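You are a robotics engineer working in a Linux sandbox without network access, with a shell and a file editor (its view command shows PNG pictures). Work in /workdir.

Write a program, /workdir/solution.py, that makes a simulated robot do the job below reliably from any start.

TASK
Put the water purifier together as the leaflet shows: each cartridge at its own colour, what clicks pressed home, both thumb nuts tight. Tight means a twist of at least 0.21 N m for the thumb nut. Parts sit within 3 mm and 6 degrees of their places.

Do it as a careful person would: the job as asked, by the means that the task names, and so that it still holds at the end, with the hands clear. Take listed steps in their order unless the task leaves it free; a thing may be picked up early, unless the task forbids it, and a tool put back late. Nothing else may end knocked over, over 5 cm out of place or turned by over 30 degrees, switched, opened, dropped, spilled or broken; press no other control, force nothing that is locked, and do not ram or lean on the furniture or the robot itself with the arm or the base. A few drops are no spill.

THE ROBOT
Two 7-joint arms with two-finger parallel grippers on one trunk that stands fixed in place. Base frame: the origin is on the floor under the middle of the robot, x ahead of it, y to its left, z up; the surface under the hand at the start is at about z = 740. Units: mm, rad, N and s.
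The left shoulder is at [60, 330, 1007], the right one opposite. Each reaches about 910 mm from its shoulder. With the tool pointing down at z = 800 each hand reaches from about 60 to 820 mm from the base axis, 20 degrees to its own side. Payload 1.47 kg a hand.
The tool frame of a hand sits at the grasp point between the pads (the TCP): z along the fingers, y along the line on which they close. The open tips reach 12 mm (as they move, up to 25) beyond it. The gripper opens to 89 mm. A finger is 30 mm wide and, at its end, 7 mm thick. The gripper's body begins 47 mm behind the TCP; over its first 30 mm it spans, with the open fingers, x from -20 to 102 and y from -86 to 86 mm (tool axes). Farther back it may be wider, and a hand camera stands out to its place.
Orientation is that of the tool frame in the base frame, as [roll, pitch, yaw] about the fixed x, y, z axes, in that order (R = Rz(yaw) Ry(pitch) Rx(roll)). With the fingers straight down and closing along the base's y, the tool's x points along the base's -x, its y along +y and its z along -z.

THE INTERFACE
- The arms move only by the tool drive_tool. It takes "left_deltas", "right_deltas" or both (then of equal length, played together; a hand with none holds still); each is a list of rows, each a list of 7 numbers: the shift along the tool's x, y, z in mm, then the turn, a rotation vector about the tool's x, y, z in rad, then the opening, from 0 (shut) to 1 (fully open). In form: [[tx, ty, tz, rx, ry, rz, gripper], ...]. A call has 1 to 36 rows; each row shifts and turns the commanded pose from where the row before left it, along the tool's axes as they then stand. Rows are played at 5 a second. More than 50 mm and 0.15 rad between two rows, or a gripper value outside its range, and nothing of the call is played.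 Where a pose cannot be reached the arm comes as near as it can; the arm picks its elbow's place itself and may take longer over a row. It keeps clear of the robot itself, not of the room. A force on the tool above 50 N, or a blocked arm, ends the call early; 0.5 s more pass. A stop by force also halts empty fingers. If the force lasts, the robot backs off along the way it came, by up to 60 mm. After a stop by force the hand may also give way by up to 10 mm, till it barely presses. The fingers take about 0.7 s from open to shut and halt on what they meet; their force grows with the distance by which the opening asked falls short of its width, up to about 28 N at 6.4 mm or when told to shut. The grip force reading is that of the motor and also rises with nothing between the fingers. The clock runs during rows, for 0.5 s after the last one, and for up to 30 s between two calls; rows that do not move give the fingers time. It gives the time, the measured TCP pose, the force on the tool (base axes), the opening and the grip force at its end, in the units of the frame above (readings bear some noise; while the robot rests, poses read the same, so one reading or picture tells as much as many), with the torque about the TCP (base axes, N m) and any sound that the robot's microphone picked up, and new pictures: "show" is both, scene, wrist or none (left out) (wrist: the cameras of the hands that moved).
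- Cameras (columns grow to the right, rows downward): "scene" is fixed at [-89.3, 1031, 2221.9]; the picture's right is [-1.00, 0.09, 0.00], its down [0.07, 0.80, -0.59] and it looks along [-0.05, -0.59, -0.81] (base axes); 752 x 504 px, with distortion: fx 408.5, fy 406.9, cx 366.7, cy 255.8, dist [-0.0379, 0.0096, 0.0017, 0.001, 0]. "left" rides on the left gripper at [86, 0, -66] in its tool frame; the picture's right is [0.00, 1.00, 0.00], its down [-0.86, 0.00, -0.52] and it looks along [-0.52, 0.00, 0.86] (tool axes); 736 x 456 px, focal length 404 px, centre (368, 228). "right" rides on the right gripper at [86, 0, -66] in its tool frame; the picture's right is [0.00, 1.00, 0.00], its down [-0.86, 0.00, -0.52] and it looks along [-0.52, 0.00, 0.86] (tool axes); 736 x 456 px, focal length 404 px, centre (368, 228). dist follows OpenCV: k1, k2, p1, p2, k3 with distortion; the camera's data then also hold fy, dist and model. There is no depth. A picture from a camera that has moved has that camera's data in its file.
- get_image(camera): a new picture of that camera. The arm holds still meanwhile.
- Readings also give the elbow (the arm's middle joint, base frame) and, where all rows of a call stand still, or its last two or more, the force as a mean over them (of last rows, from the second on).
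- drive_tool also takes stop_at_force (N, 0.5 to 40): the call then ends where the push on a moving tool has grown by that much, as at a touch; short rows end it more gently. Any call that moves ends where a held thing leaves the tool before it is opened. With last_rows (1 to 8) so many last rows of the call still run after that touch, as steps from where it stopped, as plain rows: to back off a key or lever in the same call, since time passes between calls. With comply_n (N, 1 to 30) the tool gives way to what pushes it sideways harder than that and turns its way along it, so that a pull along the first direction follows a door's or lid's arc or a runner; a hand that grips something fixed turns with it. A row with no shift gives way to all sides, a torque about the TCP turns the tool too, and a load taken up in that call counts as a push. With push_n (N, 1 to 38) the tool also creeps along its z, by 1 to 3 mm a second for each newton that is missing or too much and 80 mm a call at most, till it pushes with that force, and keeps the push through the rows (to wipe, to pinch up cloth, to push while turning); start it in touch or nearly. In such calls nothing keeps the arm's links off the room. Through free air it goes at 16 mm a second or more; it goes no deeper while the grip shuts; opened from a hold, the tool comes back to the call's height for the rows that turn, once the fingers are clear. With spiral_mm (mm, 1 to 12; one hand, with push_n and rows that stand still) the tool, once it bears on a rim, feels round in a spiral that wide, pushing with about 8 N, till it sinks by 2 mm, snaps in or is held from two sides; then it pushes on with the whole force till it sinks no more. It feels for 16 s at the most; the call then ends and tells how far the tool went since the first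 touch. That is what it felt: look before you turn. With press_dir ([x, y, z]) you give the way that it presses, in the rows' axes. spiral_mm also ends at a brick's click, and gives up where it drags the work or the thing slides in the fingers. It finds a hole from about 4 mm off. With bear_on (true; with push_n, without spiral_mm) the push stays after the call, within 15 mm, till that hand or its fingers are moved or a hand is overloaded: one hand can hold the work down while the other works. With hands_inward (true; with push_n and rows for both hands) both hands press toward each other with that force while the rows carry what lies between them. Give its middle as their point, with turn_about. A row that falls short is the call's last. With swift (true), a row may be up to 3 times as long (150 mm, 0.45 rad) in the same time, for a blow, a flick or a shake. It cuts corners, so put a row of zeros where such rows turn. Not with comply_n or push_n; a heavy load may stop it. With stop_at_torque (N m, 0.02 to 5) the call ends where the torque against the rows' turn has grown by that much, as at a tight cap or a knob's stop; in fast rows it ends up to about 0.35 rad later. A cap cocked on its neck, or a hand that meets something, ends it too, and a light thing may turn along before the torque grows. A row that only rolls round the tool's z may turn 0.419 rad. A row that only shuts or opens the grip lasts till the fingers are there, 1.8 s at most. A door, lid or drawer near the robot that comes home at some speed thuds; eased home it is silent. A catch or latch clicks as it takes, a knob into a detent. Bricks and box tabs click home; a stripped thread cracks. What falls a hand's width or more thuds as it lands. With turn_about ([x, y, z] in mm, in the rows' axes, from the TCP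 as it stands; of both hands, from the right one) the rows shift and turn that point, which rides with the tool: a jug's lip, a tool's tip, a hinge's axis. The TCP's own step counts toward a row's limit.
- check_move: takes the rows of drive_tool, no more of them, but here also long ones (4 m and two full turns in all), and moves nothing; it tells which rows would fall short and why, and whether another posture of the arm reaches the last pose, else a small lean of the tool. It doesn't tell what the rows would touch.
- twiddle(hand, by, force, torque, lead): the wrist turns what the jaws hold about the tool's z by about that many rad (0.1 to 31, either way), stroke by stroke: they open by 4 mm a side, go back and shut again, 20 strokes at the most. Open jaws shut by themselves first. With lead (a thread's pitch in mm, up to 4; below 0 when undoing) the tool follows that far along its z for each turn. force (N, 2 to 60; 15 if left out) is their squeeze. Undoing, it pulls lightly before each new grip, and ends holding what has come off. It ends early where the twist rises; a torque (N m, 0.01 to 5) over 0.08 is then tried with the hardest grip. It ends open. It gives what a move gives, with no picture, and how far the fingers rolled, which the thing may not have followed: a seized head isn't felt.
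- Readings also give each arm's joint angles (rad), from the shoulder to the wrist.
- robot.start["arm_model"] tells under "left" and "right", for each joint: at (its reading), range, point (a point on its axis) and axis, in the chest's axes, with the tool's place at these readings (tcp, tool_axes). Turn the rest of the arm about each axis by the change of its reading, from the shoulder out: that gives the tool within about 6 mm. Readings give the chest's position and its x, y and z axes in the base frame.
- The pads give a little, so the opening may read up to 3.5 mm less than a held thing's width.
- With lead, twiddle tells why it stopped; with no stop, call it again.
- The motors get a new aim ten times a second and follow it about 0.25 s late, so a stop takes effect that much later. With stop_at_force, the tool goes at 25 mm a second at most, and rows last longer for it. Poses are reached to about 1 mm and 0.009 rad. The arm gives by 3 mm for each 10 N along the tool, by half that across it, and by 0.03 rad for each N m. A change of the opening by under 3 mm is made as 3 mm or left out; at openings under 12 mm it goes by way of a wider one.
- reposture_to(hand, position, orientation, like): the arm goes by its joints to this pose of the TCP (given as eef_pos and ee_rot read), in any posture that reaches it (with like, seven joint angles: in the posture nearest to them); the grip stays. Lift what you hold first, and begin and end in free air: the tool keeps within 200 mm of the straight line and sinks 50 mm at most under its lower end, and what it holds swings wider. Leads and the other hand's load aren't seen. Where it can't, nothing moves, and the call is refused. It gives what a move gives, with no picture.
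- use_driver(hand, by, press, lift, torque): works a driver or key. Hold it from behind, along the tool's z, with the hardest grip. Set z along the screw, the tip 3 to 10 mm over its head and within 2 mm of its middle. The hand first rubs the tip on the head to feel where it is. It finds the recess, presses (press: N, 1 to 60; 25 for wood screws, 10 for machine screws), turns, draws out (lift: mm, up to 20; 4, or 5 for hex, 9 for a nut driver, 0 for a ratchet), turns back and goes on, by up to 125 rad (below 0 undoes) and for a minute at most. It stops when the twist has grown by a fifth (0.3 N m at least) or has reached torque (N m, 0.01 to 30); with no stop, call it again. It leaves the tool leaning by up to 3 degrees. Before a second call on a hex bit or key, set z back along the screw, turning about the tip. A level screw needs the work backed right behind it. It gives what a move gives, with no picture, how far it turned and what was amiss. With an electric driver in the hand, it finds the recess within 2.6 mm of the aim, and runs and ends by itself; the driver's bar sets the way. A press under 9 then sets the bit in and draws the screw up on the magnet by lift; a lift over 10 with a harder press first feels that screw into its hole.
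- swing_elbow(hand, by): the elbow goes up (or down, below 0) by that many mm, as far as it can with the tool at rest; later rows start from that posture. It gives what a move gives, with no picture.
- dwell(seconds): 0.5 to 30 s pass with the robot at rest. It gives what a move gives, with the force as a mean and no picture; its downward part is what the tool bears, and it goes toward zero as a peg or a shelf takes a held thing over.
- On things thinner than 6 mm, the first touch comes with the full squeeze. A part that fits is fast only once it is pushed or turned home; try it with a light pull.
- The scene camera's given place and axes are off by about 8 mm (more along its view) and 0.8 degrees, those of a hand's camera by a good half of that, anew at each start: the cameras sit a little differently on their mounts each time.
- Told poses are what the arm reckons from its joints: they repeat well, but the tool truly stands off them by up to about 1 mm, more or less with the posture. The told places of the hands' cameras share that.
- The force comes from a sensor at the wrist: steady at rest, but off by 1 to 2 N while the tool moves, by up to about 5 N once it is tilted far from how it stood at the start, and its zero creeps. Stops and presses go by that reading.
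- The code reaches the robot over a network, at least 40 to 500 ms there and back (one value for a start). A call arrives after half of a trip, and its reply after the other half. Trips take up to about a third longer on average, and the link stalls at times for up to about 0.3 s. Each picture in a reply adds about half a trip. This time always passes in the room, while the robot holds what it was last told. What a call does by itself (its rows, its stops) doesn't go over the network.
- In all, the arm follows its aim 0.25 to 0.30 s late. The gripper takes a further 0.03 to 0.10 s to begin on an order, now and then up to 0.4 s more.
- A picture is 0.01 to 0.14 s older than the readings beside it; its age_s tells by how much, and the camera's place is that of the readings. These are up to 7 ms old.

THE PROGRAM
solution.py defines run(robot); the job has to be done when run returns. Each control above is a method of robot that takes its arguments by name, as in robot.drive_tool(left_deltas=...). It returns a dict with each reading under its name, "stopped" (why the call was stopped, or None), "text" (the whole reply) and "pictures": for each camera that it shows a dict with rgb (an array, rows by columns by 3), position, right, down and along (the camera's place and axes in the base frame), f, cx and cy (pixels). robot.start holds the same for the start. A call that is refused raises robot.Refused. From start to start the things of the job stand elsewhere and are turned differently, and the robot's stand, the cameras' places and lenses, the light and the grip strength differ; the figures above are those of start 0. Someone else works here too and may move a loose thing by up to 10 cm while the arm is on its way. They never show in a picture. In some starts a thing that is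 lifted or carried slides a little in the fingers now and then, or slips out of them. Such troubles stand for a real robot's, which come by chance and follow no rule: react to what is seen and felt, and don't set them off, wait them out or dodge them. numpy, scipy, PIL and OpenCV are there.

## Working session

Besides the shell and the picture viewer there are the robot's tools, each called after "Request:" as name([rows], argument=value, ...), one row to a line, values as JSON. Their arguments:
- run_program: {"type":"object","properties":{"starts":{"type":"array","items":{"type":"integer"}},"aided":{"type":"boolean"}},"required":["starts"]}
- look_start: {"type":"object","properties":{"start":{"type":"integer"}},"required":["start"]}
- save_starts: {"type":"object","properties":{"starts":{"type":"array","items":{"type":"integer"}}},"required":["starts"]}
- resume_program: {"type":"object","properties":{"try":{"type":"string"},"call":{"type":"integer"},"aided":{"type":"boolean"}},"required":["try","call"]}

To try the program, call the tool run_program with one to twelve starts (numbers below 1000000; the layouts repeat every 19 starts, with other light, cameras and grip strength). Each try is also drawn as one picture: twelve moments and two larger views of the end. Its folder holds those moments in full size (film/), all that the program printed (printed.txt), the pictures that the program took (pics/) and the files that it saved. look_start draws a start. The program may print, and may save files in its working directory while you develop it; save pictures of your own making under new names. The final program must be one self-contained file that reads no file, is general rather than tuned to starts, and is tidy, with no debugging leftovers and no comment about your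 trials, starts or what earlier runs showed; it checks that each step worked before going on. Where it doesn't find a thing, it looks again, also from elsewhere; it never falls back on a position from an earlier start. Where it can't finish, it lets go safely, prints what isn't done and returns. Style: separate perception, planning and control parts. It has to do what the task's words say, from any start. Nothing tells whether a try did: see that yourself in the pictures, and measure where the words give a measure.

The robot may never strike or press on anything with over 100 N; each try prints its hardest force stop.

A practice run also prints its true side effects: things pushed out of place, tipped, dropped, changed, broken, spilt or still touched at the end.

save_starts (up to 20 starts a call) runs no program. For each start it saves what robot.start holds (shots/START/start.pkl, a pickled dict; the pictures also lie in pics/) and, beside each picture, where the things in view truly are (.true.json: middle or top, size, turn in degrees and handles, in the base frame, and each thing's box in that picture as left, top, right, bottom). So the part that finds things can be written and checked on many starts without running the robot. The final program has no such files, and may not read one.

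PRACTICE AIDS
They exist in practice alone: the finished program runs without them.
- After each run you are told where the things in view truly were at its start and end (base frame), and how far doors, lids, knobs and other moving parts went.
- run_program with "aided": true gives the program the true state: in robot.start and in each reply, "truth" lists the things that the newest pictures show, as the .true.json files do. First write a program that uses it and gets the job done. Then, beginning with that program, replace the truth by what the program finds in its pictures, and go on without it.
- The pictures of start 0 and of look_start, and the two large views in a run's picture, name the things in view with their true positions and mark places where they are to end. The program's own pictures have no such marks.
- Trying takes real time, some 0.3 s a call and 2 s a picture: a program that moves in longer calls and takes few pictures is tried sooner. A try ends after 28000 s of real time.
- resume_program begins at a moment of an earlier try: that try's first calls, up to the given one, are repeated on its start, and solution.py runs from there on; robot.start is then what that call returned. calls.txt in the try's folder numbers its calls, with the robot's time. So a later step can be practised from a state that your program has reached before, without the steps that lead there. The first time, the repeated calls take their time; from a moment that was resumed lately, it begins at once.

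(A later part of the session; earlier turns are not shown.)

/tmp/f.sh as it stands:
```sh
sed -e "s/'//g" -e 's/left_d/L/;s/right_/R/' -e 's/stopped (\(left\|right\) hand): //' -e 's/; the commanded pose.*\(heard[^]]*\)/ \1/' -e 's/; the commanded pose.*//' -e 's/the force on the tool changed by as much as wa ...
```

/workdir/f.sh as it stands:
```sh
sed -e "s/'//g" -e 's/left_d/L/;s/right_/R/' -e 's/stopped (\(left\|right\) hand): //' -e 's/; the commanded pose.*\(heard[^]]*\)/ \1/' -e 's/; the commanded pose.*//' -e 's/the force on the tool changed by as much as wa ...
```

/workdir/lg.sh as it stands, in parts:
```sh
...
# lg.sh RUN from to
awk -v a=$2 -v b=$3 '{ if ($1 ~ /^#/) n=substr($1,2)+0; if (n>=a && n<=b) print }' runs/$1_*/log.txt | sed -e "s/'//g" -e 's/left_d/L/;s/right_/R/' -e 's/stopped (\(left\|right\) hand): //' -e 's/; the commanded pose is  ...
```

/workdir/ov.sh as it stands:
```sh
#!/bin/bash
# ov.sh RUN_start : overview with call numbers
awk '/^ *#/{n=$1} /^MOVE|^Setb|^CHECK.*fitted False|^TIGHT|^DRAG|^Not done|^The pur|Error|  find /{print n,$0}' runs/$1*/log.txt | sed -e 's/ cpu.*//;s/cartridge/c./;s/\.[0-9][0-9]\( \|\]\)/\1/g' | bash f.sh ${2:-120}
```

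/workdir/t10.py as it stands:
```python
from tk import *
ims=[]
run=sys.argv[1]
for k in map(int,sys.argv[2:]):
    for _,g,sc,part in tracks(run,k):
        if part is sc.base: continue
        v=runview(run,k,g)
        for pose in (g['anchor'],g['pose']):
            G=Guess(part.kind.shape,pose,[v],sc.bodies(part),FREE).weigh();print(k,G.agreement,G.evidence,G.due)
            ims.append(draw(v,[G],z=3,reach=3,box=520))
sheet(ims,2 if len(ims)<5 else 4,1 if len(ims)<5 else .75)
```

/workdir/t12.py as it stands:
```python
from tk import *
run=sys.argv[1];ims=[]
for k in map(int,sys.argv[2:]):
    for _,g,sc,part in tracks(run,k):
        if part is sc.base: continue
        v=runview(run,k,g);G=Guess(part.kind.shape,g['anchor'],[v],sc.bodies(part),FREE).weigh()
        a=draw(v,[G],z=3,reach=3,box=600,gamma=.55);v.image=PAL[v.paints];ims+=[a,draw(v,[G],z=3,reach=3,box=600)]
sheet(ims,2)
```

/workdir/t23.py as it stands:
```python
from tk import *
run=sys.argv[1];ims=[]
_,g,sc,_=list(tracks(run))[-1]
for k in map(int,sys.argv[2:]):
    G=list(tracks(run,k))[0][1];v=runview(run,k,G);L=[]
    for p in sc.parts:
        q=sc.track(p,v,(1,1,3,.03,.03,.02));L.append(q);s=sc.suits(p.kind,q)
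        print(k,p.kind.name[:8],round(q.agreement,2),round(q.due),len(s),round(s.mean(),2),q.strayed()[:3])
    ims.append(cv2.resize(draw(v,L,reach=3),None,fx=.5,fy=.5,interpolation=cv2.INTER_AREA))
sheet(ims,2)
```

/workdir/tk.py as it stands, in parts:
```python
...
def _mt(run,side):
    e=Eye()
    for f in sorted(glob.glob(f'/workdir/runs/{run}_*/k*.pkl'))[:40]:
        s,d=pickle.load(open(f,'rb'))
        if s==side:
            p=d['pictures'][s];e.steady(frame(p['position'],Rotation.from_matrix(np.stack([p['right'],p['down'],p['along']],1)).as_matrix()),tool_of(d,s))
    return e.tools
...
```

```bash
cd /workdir; sed -i 's/runs\/\$1_\*/runs\/$1*/' lg.sh; sed -i 's/runs\/{run}_\*/runs\/{run}*/g' tk.py t10.py t12.py t23.py; ./ov.sh 029_start41 150 | head -24; ./lg.sh 029_start41 50 120 400 | grep -v route | bash f.sh 170
```

```text
#26 find yellow c. True [656 342 771] up [1. 0.1 0. ] agree 0.79
#26 find green c. True [641 205 771.6 ] up [ 1. -0 -0. ] agree 0.82
#26 find blue c. True [565 335 771] up [ 1. -0 -0. ] agree 0.86
#26 find red c. True [694 199.6 799] up [-0. -0. 1.] agree 0.95
#26 find knob True [ 801 -361 759] up [ 0. -0. 1.] agree 0.97
#26 find bar True [754 -35 763.4 ] up [ 0. -0. 1.] agree 1.00
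#26 find grid True [ 467 -348 754] up [-0 -0 0] agree 0.82
#26 find link True [ 719 -286 758] up [-0. -0. 1.] agree 0.93
#26 find link True [ 693 -405 758] up [-0. 0. 1.] agree 0.84
#26 find spout True [ 603 -350 800] up [ 0. -0 1. ] agree 0.82
#26 find thumb nut True [468 157 747] up [-0. -0. 1.] agree 0.97
#26 find thumb nut True [342 149 747] up [-0. 0. 1.] agree 0.96
#26 MOVE red c. left goal cost 0+0.2+0.6 lean 20 20 from [694 199.6 799] to [ 644 -125 760]
#45 MOVE green c. left goal cost 0+1.1+2.8 lean 45 45 from [641 205 771.6 ] to [645 -5 760]
#67 CHECK green c. clicked False fitted False
#67 MOVE green c. left goal cost 0+0+0 lean 3 0 from [647 -3 813] to [645.1 -4 760]
#72 find green c. True [647 -3 812] up [-0 -0 1. ] agree 0.75
#72 MOVE green c. left goal cost 0+0+0 lean 7 7 from [647 -3 812] to [645 -5 762]
#84 MOVE blue c. left stage cost 2.7+1.9+8.9 lean 35 58 from [565 335 771] to [360. -80. 746]
#102 MOVE blue c. right goal cost 0+0+0 lean 1 0 from [358 -79 795] to [644 -65 761]
#107 find blue c. True [357 -79 790] up [0. 0. 1.] agree 0.97
#107 MOVE blue c. right goal cost 0+0+0 lean 0 0 from [357 -79 790] to [644 -65 761]
#116 Setback: the right hand fell short by 31 mm
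#127 find blue c. True [358 -79 789] up [ 0. -0. 1.] agree 0.98
 #50 t155.3 drive {L: 1x[0,0,0,0,0,0,0.73],show: wrist} -> [660,260.4,815.1] F [0.3,0.2,-0.2] Tz -0.03 w 63.9
 track green cartridge agree 0.88 due 1096 shift [-0.04 -0.15 0.56] turn [-0.21 -0.07 -0.39] at [641.7 205.58 772.16]
 #51 t159.3 drive {L: 13x[0.02,-0.02,3.83,-0,0,0,0.73],stop_a: 6} -> [648.6,227.4,780] F [0.3,0.5,-0.4] Tz -0.01 w 63.9
 #52 t161.2 drive {L: 1x[0,0,0,0,0,0,0]} -> [648.8,227.8,780.1] F [0.3,0.2,-0.5] Tz -0.03 w 45.6
 #53 t163.2 drive {L: 5x[3.55,-0.01,-3.52,0,0,0,0],stop_a: 7} -> [648.6,227.7,805.5] F [0.4,0.1,-1.9] Tz -0.05 w 45.6
 #54 t164.4 drive {L: 1x[0,0,0,0,0,0,0],show: wrist} -> [648.8,227.6,805.4] F [0.4,0.1,-1.8] Tz -0.04 w 45.6
 track green cartridge agree 0.88 due 708 shift [0.92 0.12 0.66] turn [ 0.22 -4.15 -0.26] at [640.62 204.21 797.58]
 #55 t167.2 drive {L: 5x[17.32,13.71,-14.18,0,-0,-0,0]} -> [580.1,239.7,915.6] F [0.5,0.3,-2.1] Tz -0.07 w 45.6
 #56 t170 repos {positi: [581.02,25.5,977.93],like: [0.74,0.42,0.04,1.58,-0.78,1.25,-1.28]} -> [580.8,25.4,977.8] F [0.2,0.2,-2] Tz 0 w 45.6 q [0.74,0.42,0.03,1.58,-0.78,
 #57 t172.5 drive {L: 7x[8.32,-9.75,13.51,0,0,0,0]} -> [641.7,-9.7,868.1] F [0,0.4,-2.3] Tz -0.02 w 45.6
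 #58 t173.7 drive {L: 1x[0,0,0,0,0,0,0],show: wrist} -> [641.6,-9.8,868.4] F [0,-0.1,-1.9] Tz 0.01 w 45.6
 track green cartridge agree 0.83 due 894 shift [0.54 0.14 0.14] turn [ 0.15 -2.77 -0.21] at [645.55 -5.24 843.04]
 track base agree 0.96 due 2279 shift [-0.67 0.56 0.41] turn [ 0.04 0.11 -0.12] at [608.39 -34.75 823.32]
 #59 t175.4 drive {L: 1x[0.8,0.46,3.18,-0.01,0.05,0,0]} -> [642.1,-8.6,865.7] F [0.3,0,-1.8] Tz 0.02 w 45.6
 #60 t176.6 drive {L: 1x[0,0,0,0,0,0,0],show: wrist} -> [642.1,-8.7,865.7] F [0.1,-0.1,-1.8] Tz 0 w 45.6
 track green cartridge agree 0.83 due 870 shift [ 0.02 0.11 -0.38] turn [ 0.25 -0.23 -0.31] at [644.76 -4.79 840.34]
 track base agree 0.97 due 2320 shift [ 0.16 0.15 -0.17] turn [-0.01 0.05 0.04] at [608.55 -34.61 823.16]
 #61 t178.4 drive {L: 2x[1.76,-0.18,2.73,-0,0,0,0]} -> [643.3,-8.8,858.7] F [0.1,0.1,-2] Tz 0 w 45.6
 #62 t180.8 drive {L: 13x[1.18,-0.04,1.52,0,0,0,0],stop_a: 5,comply: 3} -> [644,-7.6,848.4] F [1.1,0.4,-1.5] Tz 0 w 45.6 q ["stopped in row 8: FORCE
 #63 t185.3 drive {L: 29x[1.2,-0.03,1.55,0,0,0,0],stop_a: 30,comply: 3} -> [644.6,-7.4,839.7] F [-0.2,1.2,1.6] Tz 0.02 w 45.6 q ["stopped in row 19: FORCE
 #64 t189.7 drive {L: 27x[1.24,-0.03,1.54,0,0,0,0],stop_a: 34,comply: 3} -> [644.7,-7.4,837.6] F [1,0.1,-1.5] Tz -0.01 w 45.6 q ["stopped in row 18: FORCE
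 #65 t191.1 drive {L: 1x[0,0,0,0,0,0,0.62]} -> [646,-7.5,837.9] F [0.1,0.3,-0.5] Tz -0.01 w 55.9
 #66 t192.8 drive {L: 4x[0,0,-12.5,0,0,0,0.62]} -> [623.7,-30.5,876.6] F [0.2,0.2,-0.6] Tz 0 w 55.9
 #67 t194 drive {L: 1x[0,0,0,0,0,0,0.62],show: wrist} -> [623.9,-30.4,876.3] F [0.2,0.2,-0.4] Tz 0 w 55.9
 track base agree 0.97 due 2180 shift [ 0.12 -0.24 -0.15] turn [-0.02 0.01 -0.02] at [608.67 -34.85 823.01]
 track green cartridge agree 0.76 due 1048 shift [2.36 1.23 2.23] turn [ 2.48 -1.44 -0.14] at [647.58 -3.72 813.25]
CHECK green cartridge clicked False fitted False
MOVE green cartridge left goal cost 0+0+0 lean 3 0 from [647.58 -3.72 813.25] to [645.1 -4.96 760.62]
 #68 t197.6 drive {L: 2x[-0.44,-0.4,-24.57,-0,0,0,0.62]} -> [603.3,-53.3,915.9] F [0.1,0.1,-0.5] Tz 0 w 55.9
 #69 t201.7 repos {positi: [645.2,-8.17,916.78],like: [0.54,0.81,-0,1,-0.05,1.33,1.37]} -> [645.3,-7.7,916.7] F [0.2,0.2,-0.4] Tz 0 w 55.9 q [0.55,0.81,-0.02,1,-0.03,1.33
 #70 t203.1 drive {L: 2x[0,0,12.5,0,0,0,0.62]} -> [645.8,-6.8,891.6] F [0.3,0,-0.4] Tz 0 w 55.9
 #71 t204.4 drive {L: 1x[0,0,0,0,0,0,0.73]} -> [645.5,-7.2,891.7] F [0.1,0.1,-0.3] Tz -0.01 w 64.8
 #72 t205.6 drive {L: 1x[0,0,0,0,0,0,0.73],show: wrist} -> [645.5,-7.2,891.6] F [0.3,-0.1,-0.2] Tz -0.01 w 64.8
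 track base agree 0.98 due 3196 shift [-0.01 -0.85 0.2 ] turn [ 0.09 -0.11 0.07] at [608.66 -35.7 823.22]
 track green cartridge agree 0.82 due 1107 shift [ 0.5 0.43 -0.14] turn [-3.02 5.5 0.06] at [648.08 -3.29 813.11]
 find green cartridge True [647.76 -3.78 812.36] up [-0.01 -0.05 1. ] agree 0.75 cpu 0.1
MOVE green cartridge left goal cost 0+0+0 lean 7 7 from [647.76 -3.78 812.36] to [645.35 -5.15 762.04]
 #73 t212.2 repos {positi: [644.76,-5.49,892.91],like: [0.55,0.74,-0,1.2,-0.12,1.14,-2.02]} -> [644.3,-5.7,893] F [0,0,-0.2] Tz -0.01 w 64.8 q [0.52,0.74,0.06,1.21,-0.16,
 #74 t213.4 drive {L: 1x[0,0,0,0,0,0,0.73],show: wrist} -> [644.5,-5.2,892.7] F [0.2,0.1,-0.2] Tz 0 w 64.8
 track base agree 0.95 due 3066 shift [-0.06 0.47 -0.5 ] turn [0.02 0.08 0.02] at [608.6 -35.23 822.71]
 track green cartridge agree 0.90 due 1211 shift [1.1 1.58 2.84] turn [ 0.2 -1.07 -0.58] at [648.86 -2.19 815.2 ]
 #75 t215 drive {L: 1x[-0.72,1.33,2.29,0.01,-0.02,0.01,0.73]} -> [645.4,-4.4,890.7] F [0.1,0.4,-0.5] Tz 0 w 64.8
 #76 t218.4 drive {L: 12x[0,0,3.75,-0,0,0,0.73],stop_a: 6} -> [650.6,-1.6,845.8] F [0,0.1,-0.4] Tz 0 w 64.8
 #77 t220.3 drive {L: 1x[0,0,0,0,0,0,0]} -> [650.3,-1.3,846.2] F [-0.5,0.5,-0.2] Tz 0.03 w 46.1
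 #78 t224.1 drive {L: 25x[-0.29,-0.04,0.05,0.02,0,0.12,0]} -> [646.2,-6.1,848.4] F [-0.7,-2.3,1.2] Tz -0.07 w 46.1 q [left hand out of reach,approached as far as the arm 
 #79 t227.4 drive {L: 29x[0.34,0,1.93,0,0,0,0],stop_a: 34,comply: 3} -> [646.4,-5.8,842.5] F [-4.5,2.2,21.1] Tz -0.05 w 46.1 q [left hand out of reach,approached as far a
 #80 t231 drive {L: 13x[-0.75,0.01,-4.01,-0.02,-0,-0.11,0]} -> [649.2,-2.2,876.2] F [-0.1,0,-2.2] Tz -0.01 w 46.1 q [heard: pop]
 #81 t235.5 drive {L: 13x[-0.65,0.16,-2.53,-0.02,0,-0.11,0]} -> [645.4,1.7,910.2] F [0.2,0,-2.2] Tz 0 w 46.1
 #82 t237 drive {L: 1x[0,0,0,0,0,0,0.63]} -> [644.4,1.4,910.6] F [0.1,-0.1,-0.4] Tz -0.01 w 55.9
 #83 t238.2 drive {L: 4x[0,0,-12.5,0,0,0,0.63]} -> [644.5,1.4,910.8] F [0,0.1,-0.3] Tz -0.01 w 55.9 q [left hand out of reach,approached as far as the arm can: row 1 (row
 #84 t239.4 drive {L: 1x[0,0,0,0,0,0,0.63],show: wrist} -> [644.6,1.5,910.6] F [0,0.1,-0.3] Tz -0.01 w 55.9
 track base agree 0.88 due 2126 shift [-0.21 -0.66 0.74] turn [-0.07 -0.02 -0.08] at [608.38 -35.88 823.45]
 track green cartridge agree 0.52 due 992 shift [-0.71 -0.19 1.32] turn [ 0.87 -0.3 -0.01] at [644.23 -6.16 812.82]
CHECK green cartridge clicked False fitted True
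MOVE blue cartridge left stage cost 2.7+1.9+8.9 lean 35 58 from [565.06 335.23 771.66] to [360. -80. 746.53]
 #85 t242.6 drive {L: 6x[-11.87,8.88,-24.55,0,0,-0,0.63]} -> [579.6,26.5,1068.2] F [0.1,0.1,-0.6] Tz -0.01 w 55.9
 #86 t246.4 repos {positi: [584.53,339.95,886.07],like: [-0.05,0.84,-0,1.04,0.06,1.87,-2.58]} -> [584.6,340.4,886.4] F [0.2,0,-0.4] Tz -0.02 w 55.9 q [-0.06,0.84,0.03,1.0
 #87 t248 drive {L: 3x[-11.11,-8.01,13.84,0,0,0,0.63]} -> [594.9,334.5,829.3] F [0.5,-0.1,-0.3] Tz -0.02 w 55.9
 #88 t249.4 drive {L: 1x[0,0,0,0,0,0,0.73]} -> [594.8,334.6,829.3] F [0.3,0,-0.6] Tz -0.03 w 63.9
 #89 t250.6 drive {L: 1x[0,0,0,0,0,0,0.73],show: wrist} -> [594.7,334.6,829.3] F [0.2,0.1,-0.5] Tz -0.01 w 63.9
 track blue cartridge agree 0.95 due 979 shift [-0.37 -0.99 0.52] turn [-0.02 -0.56 -0.28] at [564.69 334.23 772.18]
 #90 t254.4 drive {L: 13x[0.12,-0.02,3.84,0,-0,0,0.73],stop_a: 6} -> [565.6,330.2,789.4] F [0.2,0.2,-0.4] Tz 0 w 63.9
 #91 t256.6 drive {L: 1x[0,0,0,0,0,0,0]} -> [565.6,330.2,789.4] F [0.1,0.3,-0.3] Tz 0.01 w 45.2
 #92 t258.6 drive {L: 5x[2.53,1.27,-4.12,0,0,0,0],stop_a: 7} -> [566,330.3,814.3] F [-0.2,0.3,-1.7] Tz 0 w 45.2
 #93 t259.7 drive {L: 1x[0,0,0,0,0,0,0],show: wrist} -> [566,330.3,814] F [0,-0.1,-1.9] Tz -0.04 w 45.2
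 track blue cartridge agree 0.97 due 501 shift [-0.23 0.36 0.24] turn [0.01 0.34 0.03] at [564.28 335.44 796.72]
 #94 t261.7 drive {L: 3x[13.49,6.72,-22.31,0,0,-0,0]} -> [566.6,330.2,894.4] F [0.2,-0.1,-1.9] Tz -0.03 w 45.2
 #95 t266.8 repos {positi: [372.45,-67.03,845.64],like: [0.51,0.51,0.02,1.94,1.01,1.3,0.7]} -> [372.2,-67.4,845.8] F [0,-0.2,-2] Tz -0.04 w 45.2 q [0.5,0.51,0.04,1.94,1.0
 #96 t268.2 drive {L: 2x[10.64,0.01,6.56,0,0,0,0]} -> [372.3,-66.8,820.9] F [0.2,-0.1,-1.6] Tz -0.04 w 45.2
 #97 t269.4 drive {L: 1x[0,0,0,0,0,0,0],show: wrist} -> [372.1,-66.8,821.2] F [0.2,0,-1.7] Tz -0.03 w 45.2
 track blue cartridge agree 0.98 due 453 shift [ 0.1 -0.05 0.07] turn [-0.03 -0.16 0.12] at [359.37 -79.66 822.34]
 #98 t270.8 drive {L: 1x[5.81,0.04,3.57,0,0,-0,0]} -> [372.7,-66.8,813.8] F [0.1,0.4,-1.4] Tz 0.01 w 45.2
 #99 t273.6 drive {L: 9x[1.7,0,1.05,-0,0,0,0],stop_a: 4} -> [372.1,-67.2,796.1] F [0.2,-0.1,-1.7] Tz -0.04 w 45.2
 #100 t275 drive {L: 1x[0,0,0,0,0,0,0.62]} -> [372.1,-67.3,795.7] F [0.2,-0.1,-0.2] Tz -0.05 w 55.6
 #101 t276.8 drive {L: 4x[-0,0,-12.5,0,0,0,0.62]} -> [402.2,-37.1,822] F [0.2,0.1,-0.7] Tz -0.02 w 55.6
 #102 t277.9 drive {L: 1x[0,0,0,0,0,0,0.62],show: wrist} -> [401.9,-36.9,821.8] F [0.3,0.1,-0.2] Tz -0.03 w 55.6
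 track blue cartridge agree 0.70 due 957 shift [-1.12 0.38 -1.43] turn [-0.63 1.34 0.05] at [358.45 -79.74 795.73]
MOVE blue cartridge right goal cost 0+0+0 lean 1 0 from [358.45 -79.74 795.73] to [644.72 -65.95 761.08]
 #103 t280.7 drive {R: 1x[0,0,0,0,0,0,0.73]} -> [280,-449.9,1080.1] F [-0.4,0.3,0.5] Tz 0 w 64.8
 #104 t282 drive {L: 1x[0.66,-0.47,-25.32,-0,-0,-0,0.62]} -> [416.4,-21.9,835.3] F [0.1,-0.1,0.1] Tz -0.04 w 55.6
 #105 t284.7 repos {positi: [280,450,1080],like: [-0.5,-0.78,0,2.36,0,1.56,-0.5]} -> [279.4,450.2,1079.9] F [-0.2,-0.1,-0.1] Tz -0.01 w 55.6 q [-0.49,-0.78,-0.01,2.36,-0,
 #106 t287.6 repos {positi: [359.91,-78.88,874.37],like: [0.7,-0.11,-0,2.45,0,0.83,-1.92]} -> [360,-78.7,874.5] F [-0.4,0.3,0.8] Tz -0.01 w 64.8 q [0.65,-0.11,0.05,2.44,0
 #107 t288.7 drive {R: 1x[0,0,0,0,0,0,0.73],show: wrist} -> [360.1,-79,874.4] F [-0.3,0.1,0.7] Tz -0.01 w 64.8
 track blue cartridge agree 0.98 due 1425 shift [-1.31 -0.01 -4.71] turn [ 0.52 -1.02 -0.7 ] at [357.14 -79.75 791.02]
 find blue cartridge True [357.47 -79.93 790.28] up [0. 0. 1.] agree 0.97 cpu 0.1
MOVE blue cartridge right goal cost 0+0+0 lean 0 0 from [357.47 -79.93 790.28] to [644.72 -65.95 761.08]
 #108 t291.4 drive {R: 1x[1.43,-1.93,5.48,-0.02,-0.01,-0.02,0.73]} -> [358.1,-79.7,868.9] F [-0.2,0.3,0.9] Tz 0 w 64.8
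 #109 t292.6 drive {R: 1x[0,0,0,0,0,0,0.73],show: wrist} -> [358.1,-79.9,869] F [-0.3,0.3,1] Tz 0 w 64.8
 track blue cartridge agree 0.99 due 1465 shift [-0.06 -0.04 -0.03] turn [-0.03 0.02 -0.77] at [357.41 -79.97 790.25]
 #110 t296.5 drive {R: 13x[0,-0,3.85,0,-0,0,0.73],stop_a: 6} -> [357.3,-79.8,819.4] F [-0.2,0.5,0.9] Tz 0 w 64.8
 #111 t298.4 drive {R: 1x[0,0,0,0,0,0,0]} -> [357.5,-79.6,819.9] F [-0.2,0.5,0.8] Tz 0 w 45.6
 #112 t300.4 drive {R: 5x[0.01,-0.01,-5,0,0,0,0],stop_a: 7} -> [357.3,-80.1,844.2] F [-0.2,0.2,-0.8] Tz 0 w 45.6
 #113 t301.6 drive {R: 1x[0,0,0,0,0,0,0],show: wrist} -> [357.6,-80,844.7] F [-0.1,0.1,-0.7] Tz -0.01 w 45.6
 track blue cartridge agree 0.94 due 1077 shift [-0.32 -0.06 -0.56] turn [-0.14 -0.39 0.57] at [357.06 -80.5 815.24]
 #114 t303.1 drive {R: 1x[0.29,-0.2,-25.98,0,0,-0,0]} -> [357.1,-80,870.3] F [-0.3,0.3,-0.5] Tz 0.01 w 45.6
 #115 t305.7 repos {positi: [645.03,-65.76,952.58],like: [0.42,0.63,0,1.2,0,1.31,-0.9]} -> [645.6,-65.9,952.7] F [-0.4,0.6,-0.6] Tz 0 w 45.6 q [0.44,0.63,-0.02,1.2,0.02,1
 #116 t307.5 drive {R: 4x[-0.14,0.08,20,0,0,0,0]} -> [654.8,-64.2,902.4] F [1.7,-1.2,31.4] Tz -0.01 w 46.1
Setback: the right hand fell short by 31 mm
 #117 t309.6 drive {R: 5x[0.16,0.24,-4.99,0,0,0,0],stop_a: 12} -> [647.6,-64.7,903.2] F [-1.1,0,7.3] Tz -0.02 w 46.1
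 #118 t311 drive {R: 1x[-1.75,-5.09,-26.35,0.05,-0.02,-0,0]} -> [641.3,-65.5,924.1] F [0.1,0.1,-0.6] Tz 0 w 46.1
 #119 t313.9 repos {positi: [359.74,-79.87,884.03],like: [0.69,-0.14,-0,2.45,0,0.84,-2.46]} -> [359.5,-79.6,884.2] F [0,0.4,-0.5] Tz -0.01 w 46.1 q [0.62,-0.14,0.07,2.45,
 #120 t315.3 drive {R: 2x[-0.09,0.03,12.5,0,0,0,0]} -> [360.2,-80.1,858.8] F [-0.1,0.3,-0.6] Tz 0 w 46.1
```

```bash
cd /workdir; grep -E "^  #(63|64|78|79|80|83) " runs/029_start41/log.txt | cut -c100-900; OMP_NUM_THREADS=1 Z=.66 python tk.py 029_start41 58 60 67 72 74 84
```

```text
3} -> [644.6, -7.4, 839.7] F [-0.2, 1.2, 1.6] Tz 0.02 w 45.6 q  ["stopped in row 19 (left hand): the force on the tool changed by as much as was asked; the commanded pose now lies on the row's line, as far along as the tool got"]
': 3} -> [644.7, -7.4, 837.6] F [1.0, 0.1, -1.5] Tz -0.01 w 45.6 q  ["stopped in row 18 (left hand): the force on the tool changed by as much as was asked; the commanded pose now lies on the row's line, as far along as the tool got"]
.4] F [-0.7, -2.3, 1.2] Tz -0.07 w 46.1 q  ['left hand out of reach, approached as far as the arm can: row 13 (row 13: joint 7 at its end (1 is at the shoulder); short by 0.0 mm and 0.052 rad)']
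 3} -> [646.4, -5.8, 842.5] F [-4.5, 2.2, 21.1] Tz -0.05 w 46.1 q  ['left hand out of reach, approached as far as the arm can: row 12 (row 12: joint 7 at its end (1 is at the shoulder); short by 1.0 mm and 0.0 rad)', 'heard: snap']
876.2] F [-0.1, 0.0, -2.2] Tz -0.01 w 46.1 q  ['heard: pop']
[0.0, 0.1, -0.3] Tz -0.01 w 55.9 q  ['left hand out of reach, approached as far as the arm can: row 1 (row 1: the arm is stretched; short by 13.0 mm and 0.0 rad)']
```

View /workdir/v/a.png

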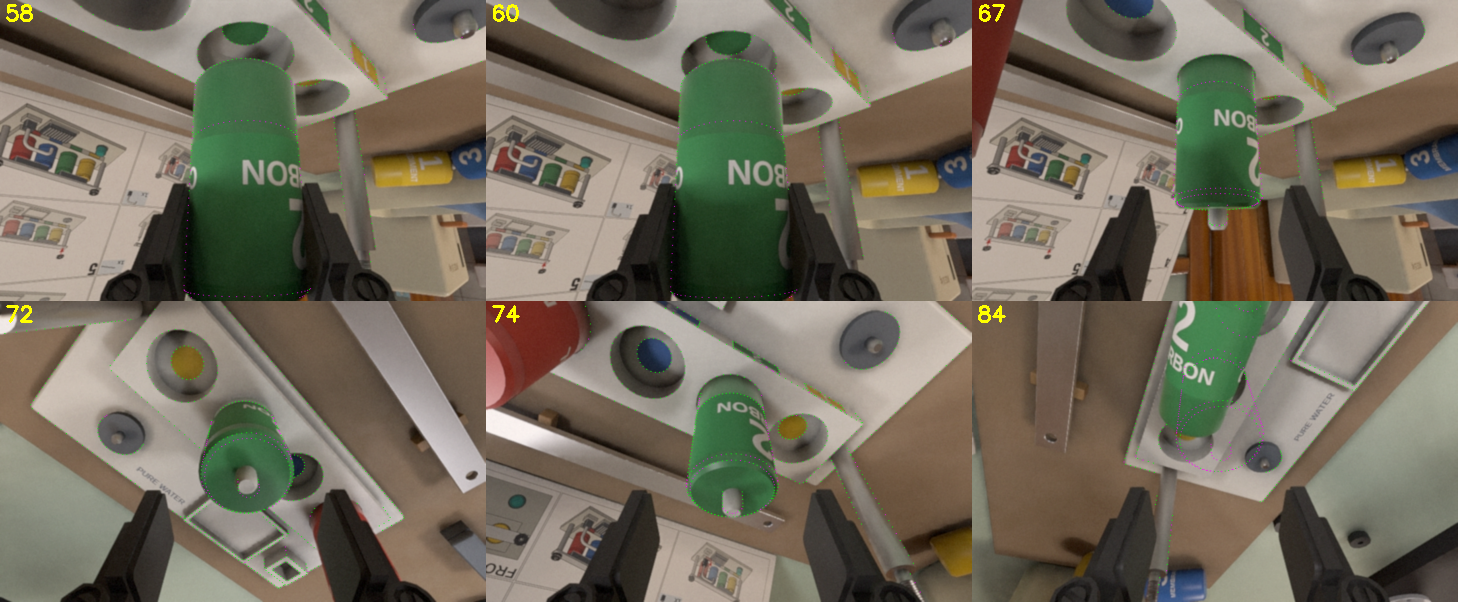

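```bash
cd /workdir; ./ov.sh 029_start38 130 | tail -n +13; echo; ./ov.sh 029_start40 130 | tail -n +13
```

```text
#26 MOVE yellow c. left goal cost 0+0+0 lean 0 0 from [694 235 799] to [644 5 760]
#44 MOVE blue c. left goal cost 0+1.1+2.8 lean 45 45 from [578 293 772] to [ 645 -114 760]
#64 MOVE red c. left stage cost 0+0+8 lean 0 0 from [680 161 771] to [450.4 20. 762]
#81 MOVE red c. right goal cost 0+3.4+1.1 lean 58 32 from [400 19 763] to [ 645 -175 760]
#107 CHECK red c. clicked False fitted False
#107 MOVE red c. right goal cost 0+0+0 lean 5 5 from [ 647.1 -178 824] to [ 646 -174 773.8 ]
#122 CHECK red c. clicked False fitted False
#128 find red c. True [ 742 -263 772] up [ 1. 0 -0. ] agree 0.97
#128 MOVE green c. left stage cost 0+1.1+5.6 lean 45 45 from [603 193 772] to [400. -20. 739]
#146 MOVE green c. right goal cost 0+0+0 lean 1 0 from [400 -20.1 790] to [645 -54 761]
#158 Setback: the base is not where it was
#174 find green c. True [382 60 790] up [-0. -0. 1.] agree 0.96
#174 MOVE green c. right goal cost 0+0+0 lean 0 0 from [382 60 790] to [634 -56 761]
#191 MOVE red c. right stage cost 2+1.1+8 lean 18 10 from [ 742 -263 772] to [430.4 -40. 762]
#209 MOVE red c. right goal cost 0+1.2+3.5 lean 46 45 from [381 -43 766.8 ] to [ 620 -175 761]
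#229 MOVE link right goal cost 0+0+0.4 lean 10 10 from [ 729 -324 758] to [637.6 -26.5 851]
#233 find link True [ 728 -346 758] up [ 0. -0. 1.] agree 0.91
#233 MOVE link right goal cost 0+0+0.4 lean 10 10 from [ 728 -346 758] to [637.6 -26.5 851]
#249 MOVE link right goal cost 0+0+0.5 lean 10 10 from [ 737 -447 758] to [ 624 -146 851]
#268 MOVE bar right goal cost 1.7+0.1+0.3 lean 14 11 from [754 -84 763] to [630 -86 871]
#272 find bar True [812 -73 795] up [-0.1 0 0] agree 0.87
#272 DRAG bar right cost 15.4 lean 25 from [812 -73 795] by [-60. 0. 0.]
#276 find bar True [ 758 -137 762] up [-0. 0. 1.] agree 0.85
#276 MOVE bar right goal cost 0+2.2+0.4 lean 20 20 from [ 758 -137 762] to [630 -86 871]
#312 Setback: the bar would not go in
#325 find bar True [331 21.1 742] up [ 0. -0. 1.] agree 0.99
#325 DRAG bar left cost -4.7 lean 0 from [331 21.1 742] by [ 0. -60. 0.]
#339 find bar True [324 -42 743. ] up [-0. -0. 1.] agree 0.85
#339 MOVE bar right goal cost 3+0+0 lean 0 0 from [324 -42 743. ] to [631 -86 872]
#375 Setback: the bar would not go in
#389 find bar True [389 40 754] up [0 0 1. ] agree 0.99
#389 MOVE bar right goal cost 0+0+0.2 lean 5 0 from [389 40 754] to [631 -86 871.7 ]
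#407 MOVE thumb nut left goal cost 0+0+0.3 lean 0 0 from [504 275.3 756] to [646 52 877]
#468 TIGHT True
#468 MOVE thumb nut right goal cost 0+3.7+0.1 lean 10 10 from [528 214.2 756.4 ] to [ 615 -225 876]
#530 TIGHT True
#530 MOVE grid right goal cost 0+0+0.8 lean 7 10 from [ 449 -233 754] to [ 546 -122 761]
#549 MOVE knob right goal cost 0+0.2+0.9 lean 20 20 from [ 807 -353 759] to [561 12 767.2 ]
#568 MOVE spout right goal cost 0+0+0 lean 3 0 from [ 605 -400 800] to [ 538 -196 760]
#599 The purifier is put together.

#26 find link True [ 647 -426 758] up [ 0. -0. 1.] agree 0.72
#26 find thumb nut False 
#26 find link True [ 647 -426 758.7 ] up [-0. 0. 1.] agree 0.73
#26 find thumb nut False 
#26 MOVE blue c. left goal cost 0+1.1+2.9 lean 45 45 from [545 268 772] to [ 645 -115 760]
#45 MOVE green c. left goal cost 0+2+4 lean 45 45 from [557 151 772. ] to [644 -55 760]
#48 Setback: the left hand fell short by 15 mm
#52 MOVE green c. left goal cost 0+2+4 lean 45 45 from [557 151 772. ] to [644 -55 760]
#74 MOVE red c. left stage cost 0+1.1+5.6 lean 45 45 from [635 141.1 772] to [380. 60. 739]
#92 MOVE red c. right goal cost 0+0+0 lean 0 0 from [378 58 790] to [ 644 -176 761]
#110 MOVE yellow c. left stage cost 2+0.6+6.9 lean 35 58 from [681 257 772.1 ] to [400. 20. 739]
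#130 MOVE yellow c. left goal cost 0+0+0 lean 0 0 from [401 19.7 790] to [646 4 761]
#148 MOVE link right goal cost 0+0+0.3 lean 10 10 from [ 741 -358 758.8 ] to [ 645 -145 850]
#166 MOVE link right goal cost 1.8+1.6+0.9 lean 10 10 from [ 647 -426 758.7 ] to [646.2 -25 850]
#185 MOVE bar right goal cost 0+1+1.1 lean 32 32 from [754 -85 763] to [646 -85.8 871]
#189 find bar True [726 -51 834] up [-0 -0 0] agree 0.83
#189 MOVE bar right goal cost 1.7+0.4+0.4 lean 15 21 from [726 -51 834] to [646 -85.8 871]
#193 find bar True [743 -29 866] up [0 0 0.9 ] agree 0.78
#193 MOVE bar right goal cost 0+0.2+2.9 lean 20 45 from [743 -29 866] to [646 -85.8 871]
#199 Setback: the fingers did not close on the bar
#201 MOVE bar right goal cost 3+1.5+1.2 lean 15 33 from [742.4 -28 866] to [646 -85.8 871]
#207 Setback: the fingers did not close on the bar
#209 MOVE bar right goal cost 4.2+0.3+1.3 lean 20 34 from [742 -29 866] to [646 -85.8 871]
#212 find bar True [756 -86 756] up [-0 0. 1. ] agree 0.88
#212 MOVE bar right goal cost 3+0.3+0.1 lean 11 10 from [756 -86 756] to [646 -85.8 871]
#246 find thumb nut True [477 266 752] up [ 0 -0.5 0] agree 0.85
#246 MOVE thumb nut left goal cost 0+0+0.3 lean 0 0 from [496 207 756.4 ] to [647 54.4 876]
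#304 TIGHT True
#304 MOVE thumb nut left stage cost 0+0+5 lean 11 32 from [477 266 752] to [400. -20. 739]
#320 MOVE thumb nut right goal cost 0+0+0.2 lean 0 0 from [400.2 -19 747] to [ 645 -225 876]
#381 TIGHT True
#381 MOVE grid right goal cost 0+0+0.8 lean 10 10 from [ 488. -405 758] to [ 566 -131 761]
#391 Setback: the held thing left the tool
#397 find grid True [ 489 -402 758] up [0. 0. 1.] agree 0.79
#397 MOVE grid right goal cost 0+0+0.8 lean 10 10 from [ 489 -402 758] to [ 566 -131 761]
#414 MOVE knob right goal cost 0+0.2+0.9 lean 20 20 from [ 817 -357 759] to [565 4 767]
#433 MOVE spout right goal cost 0+0+0 lean 3 0 from [ 605 -400 800] to [ 566 -205 760]
#463 The purifier is put together.
```

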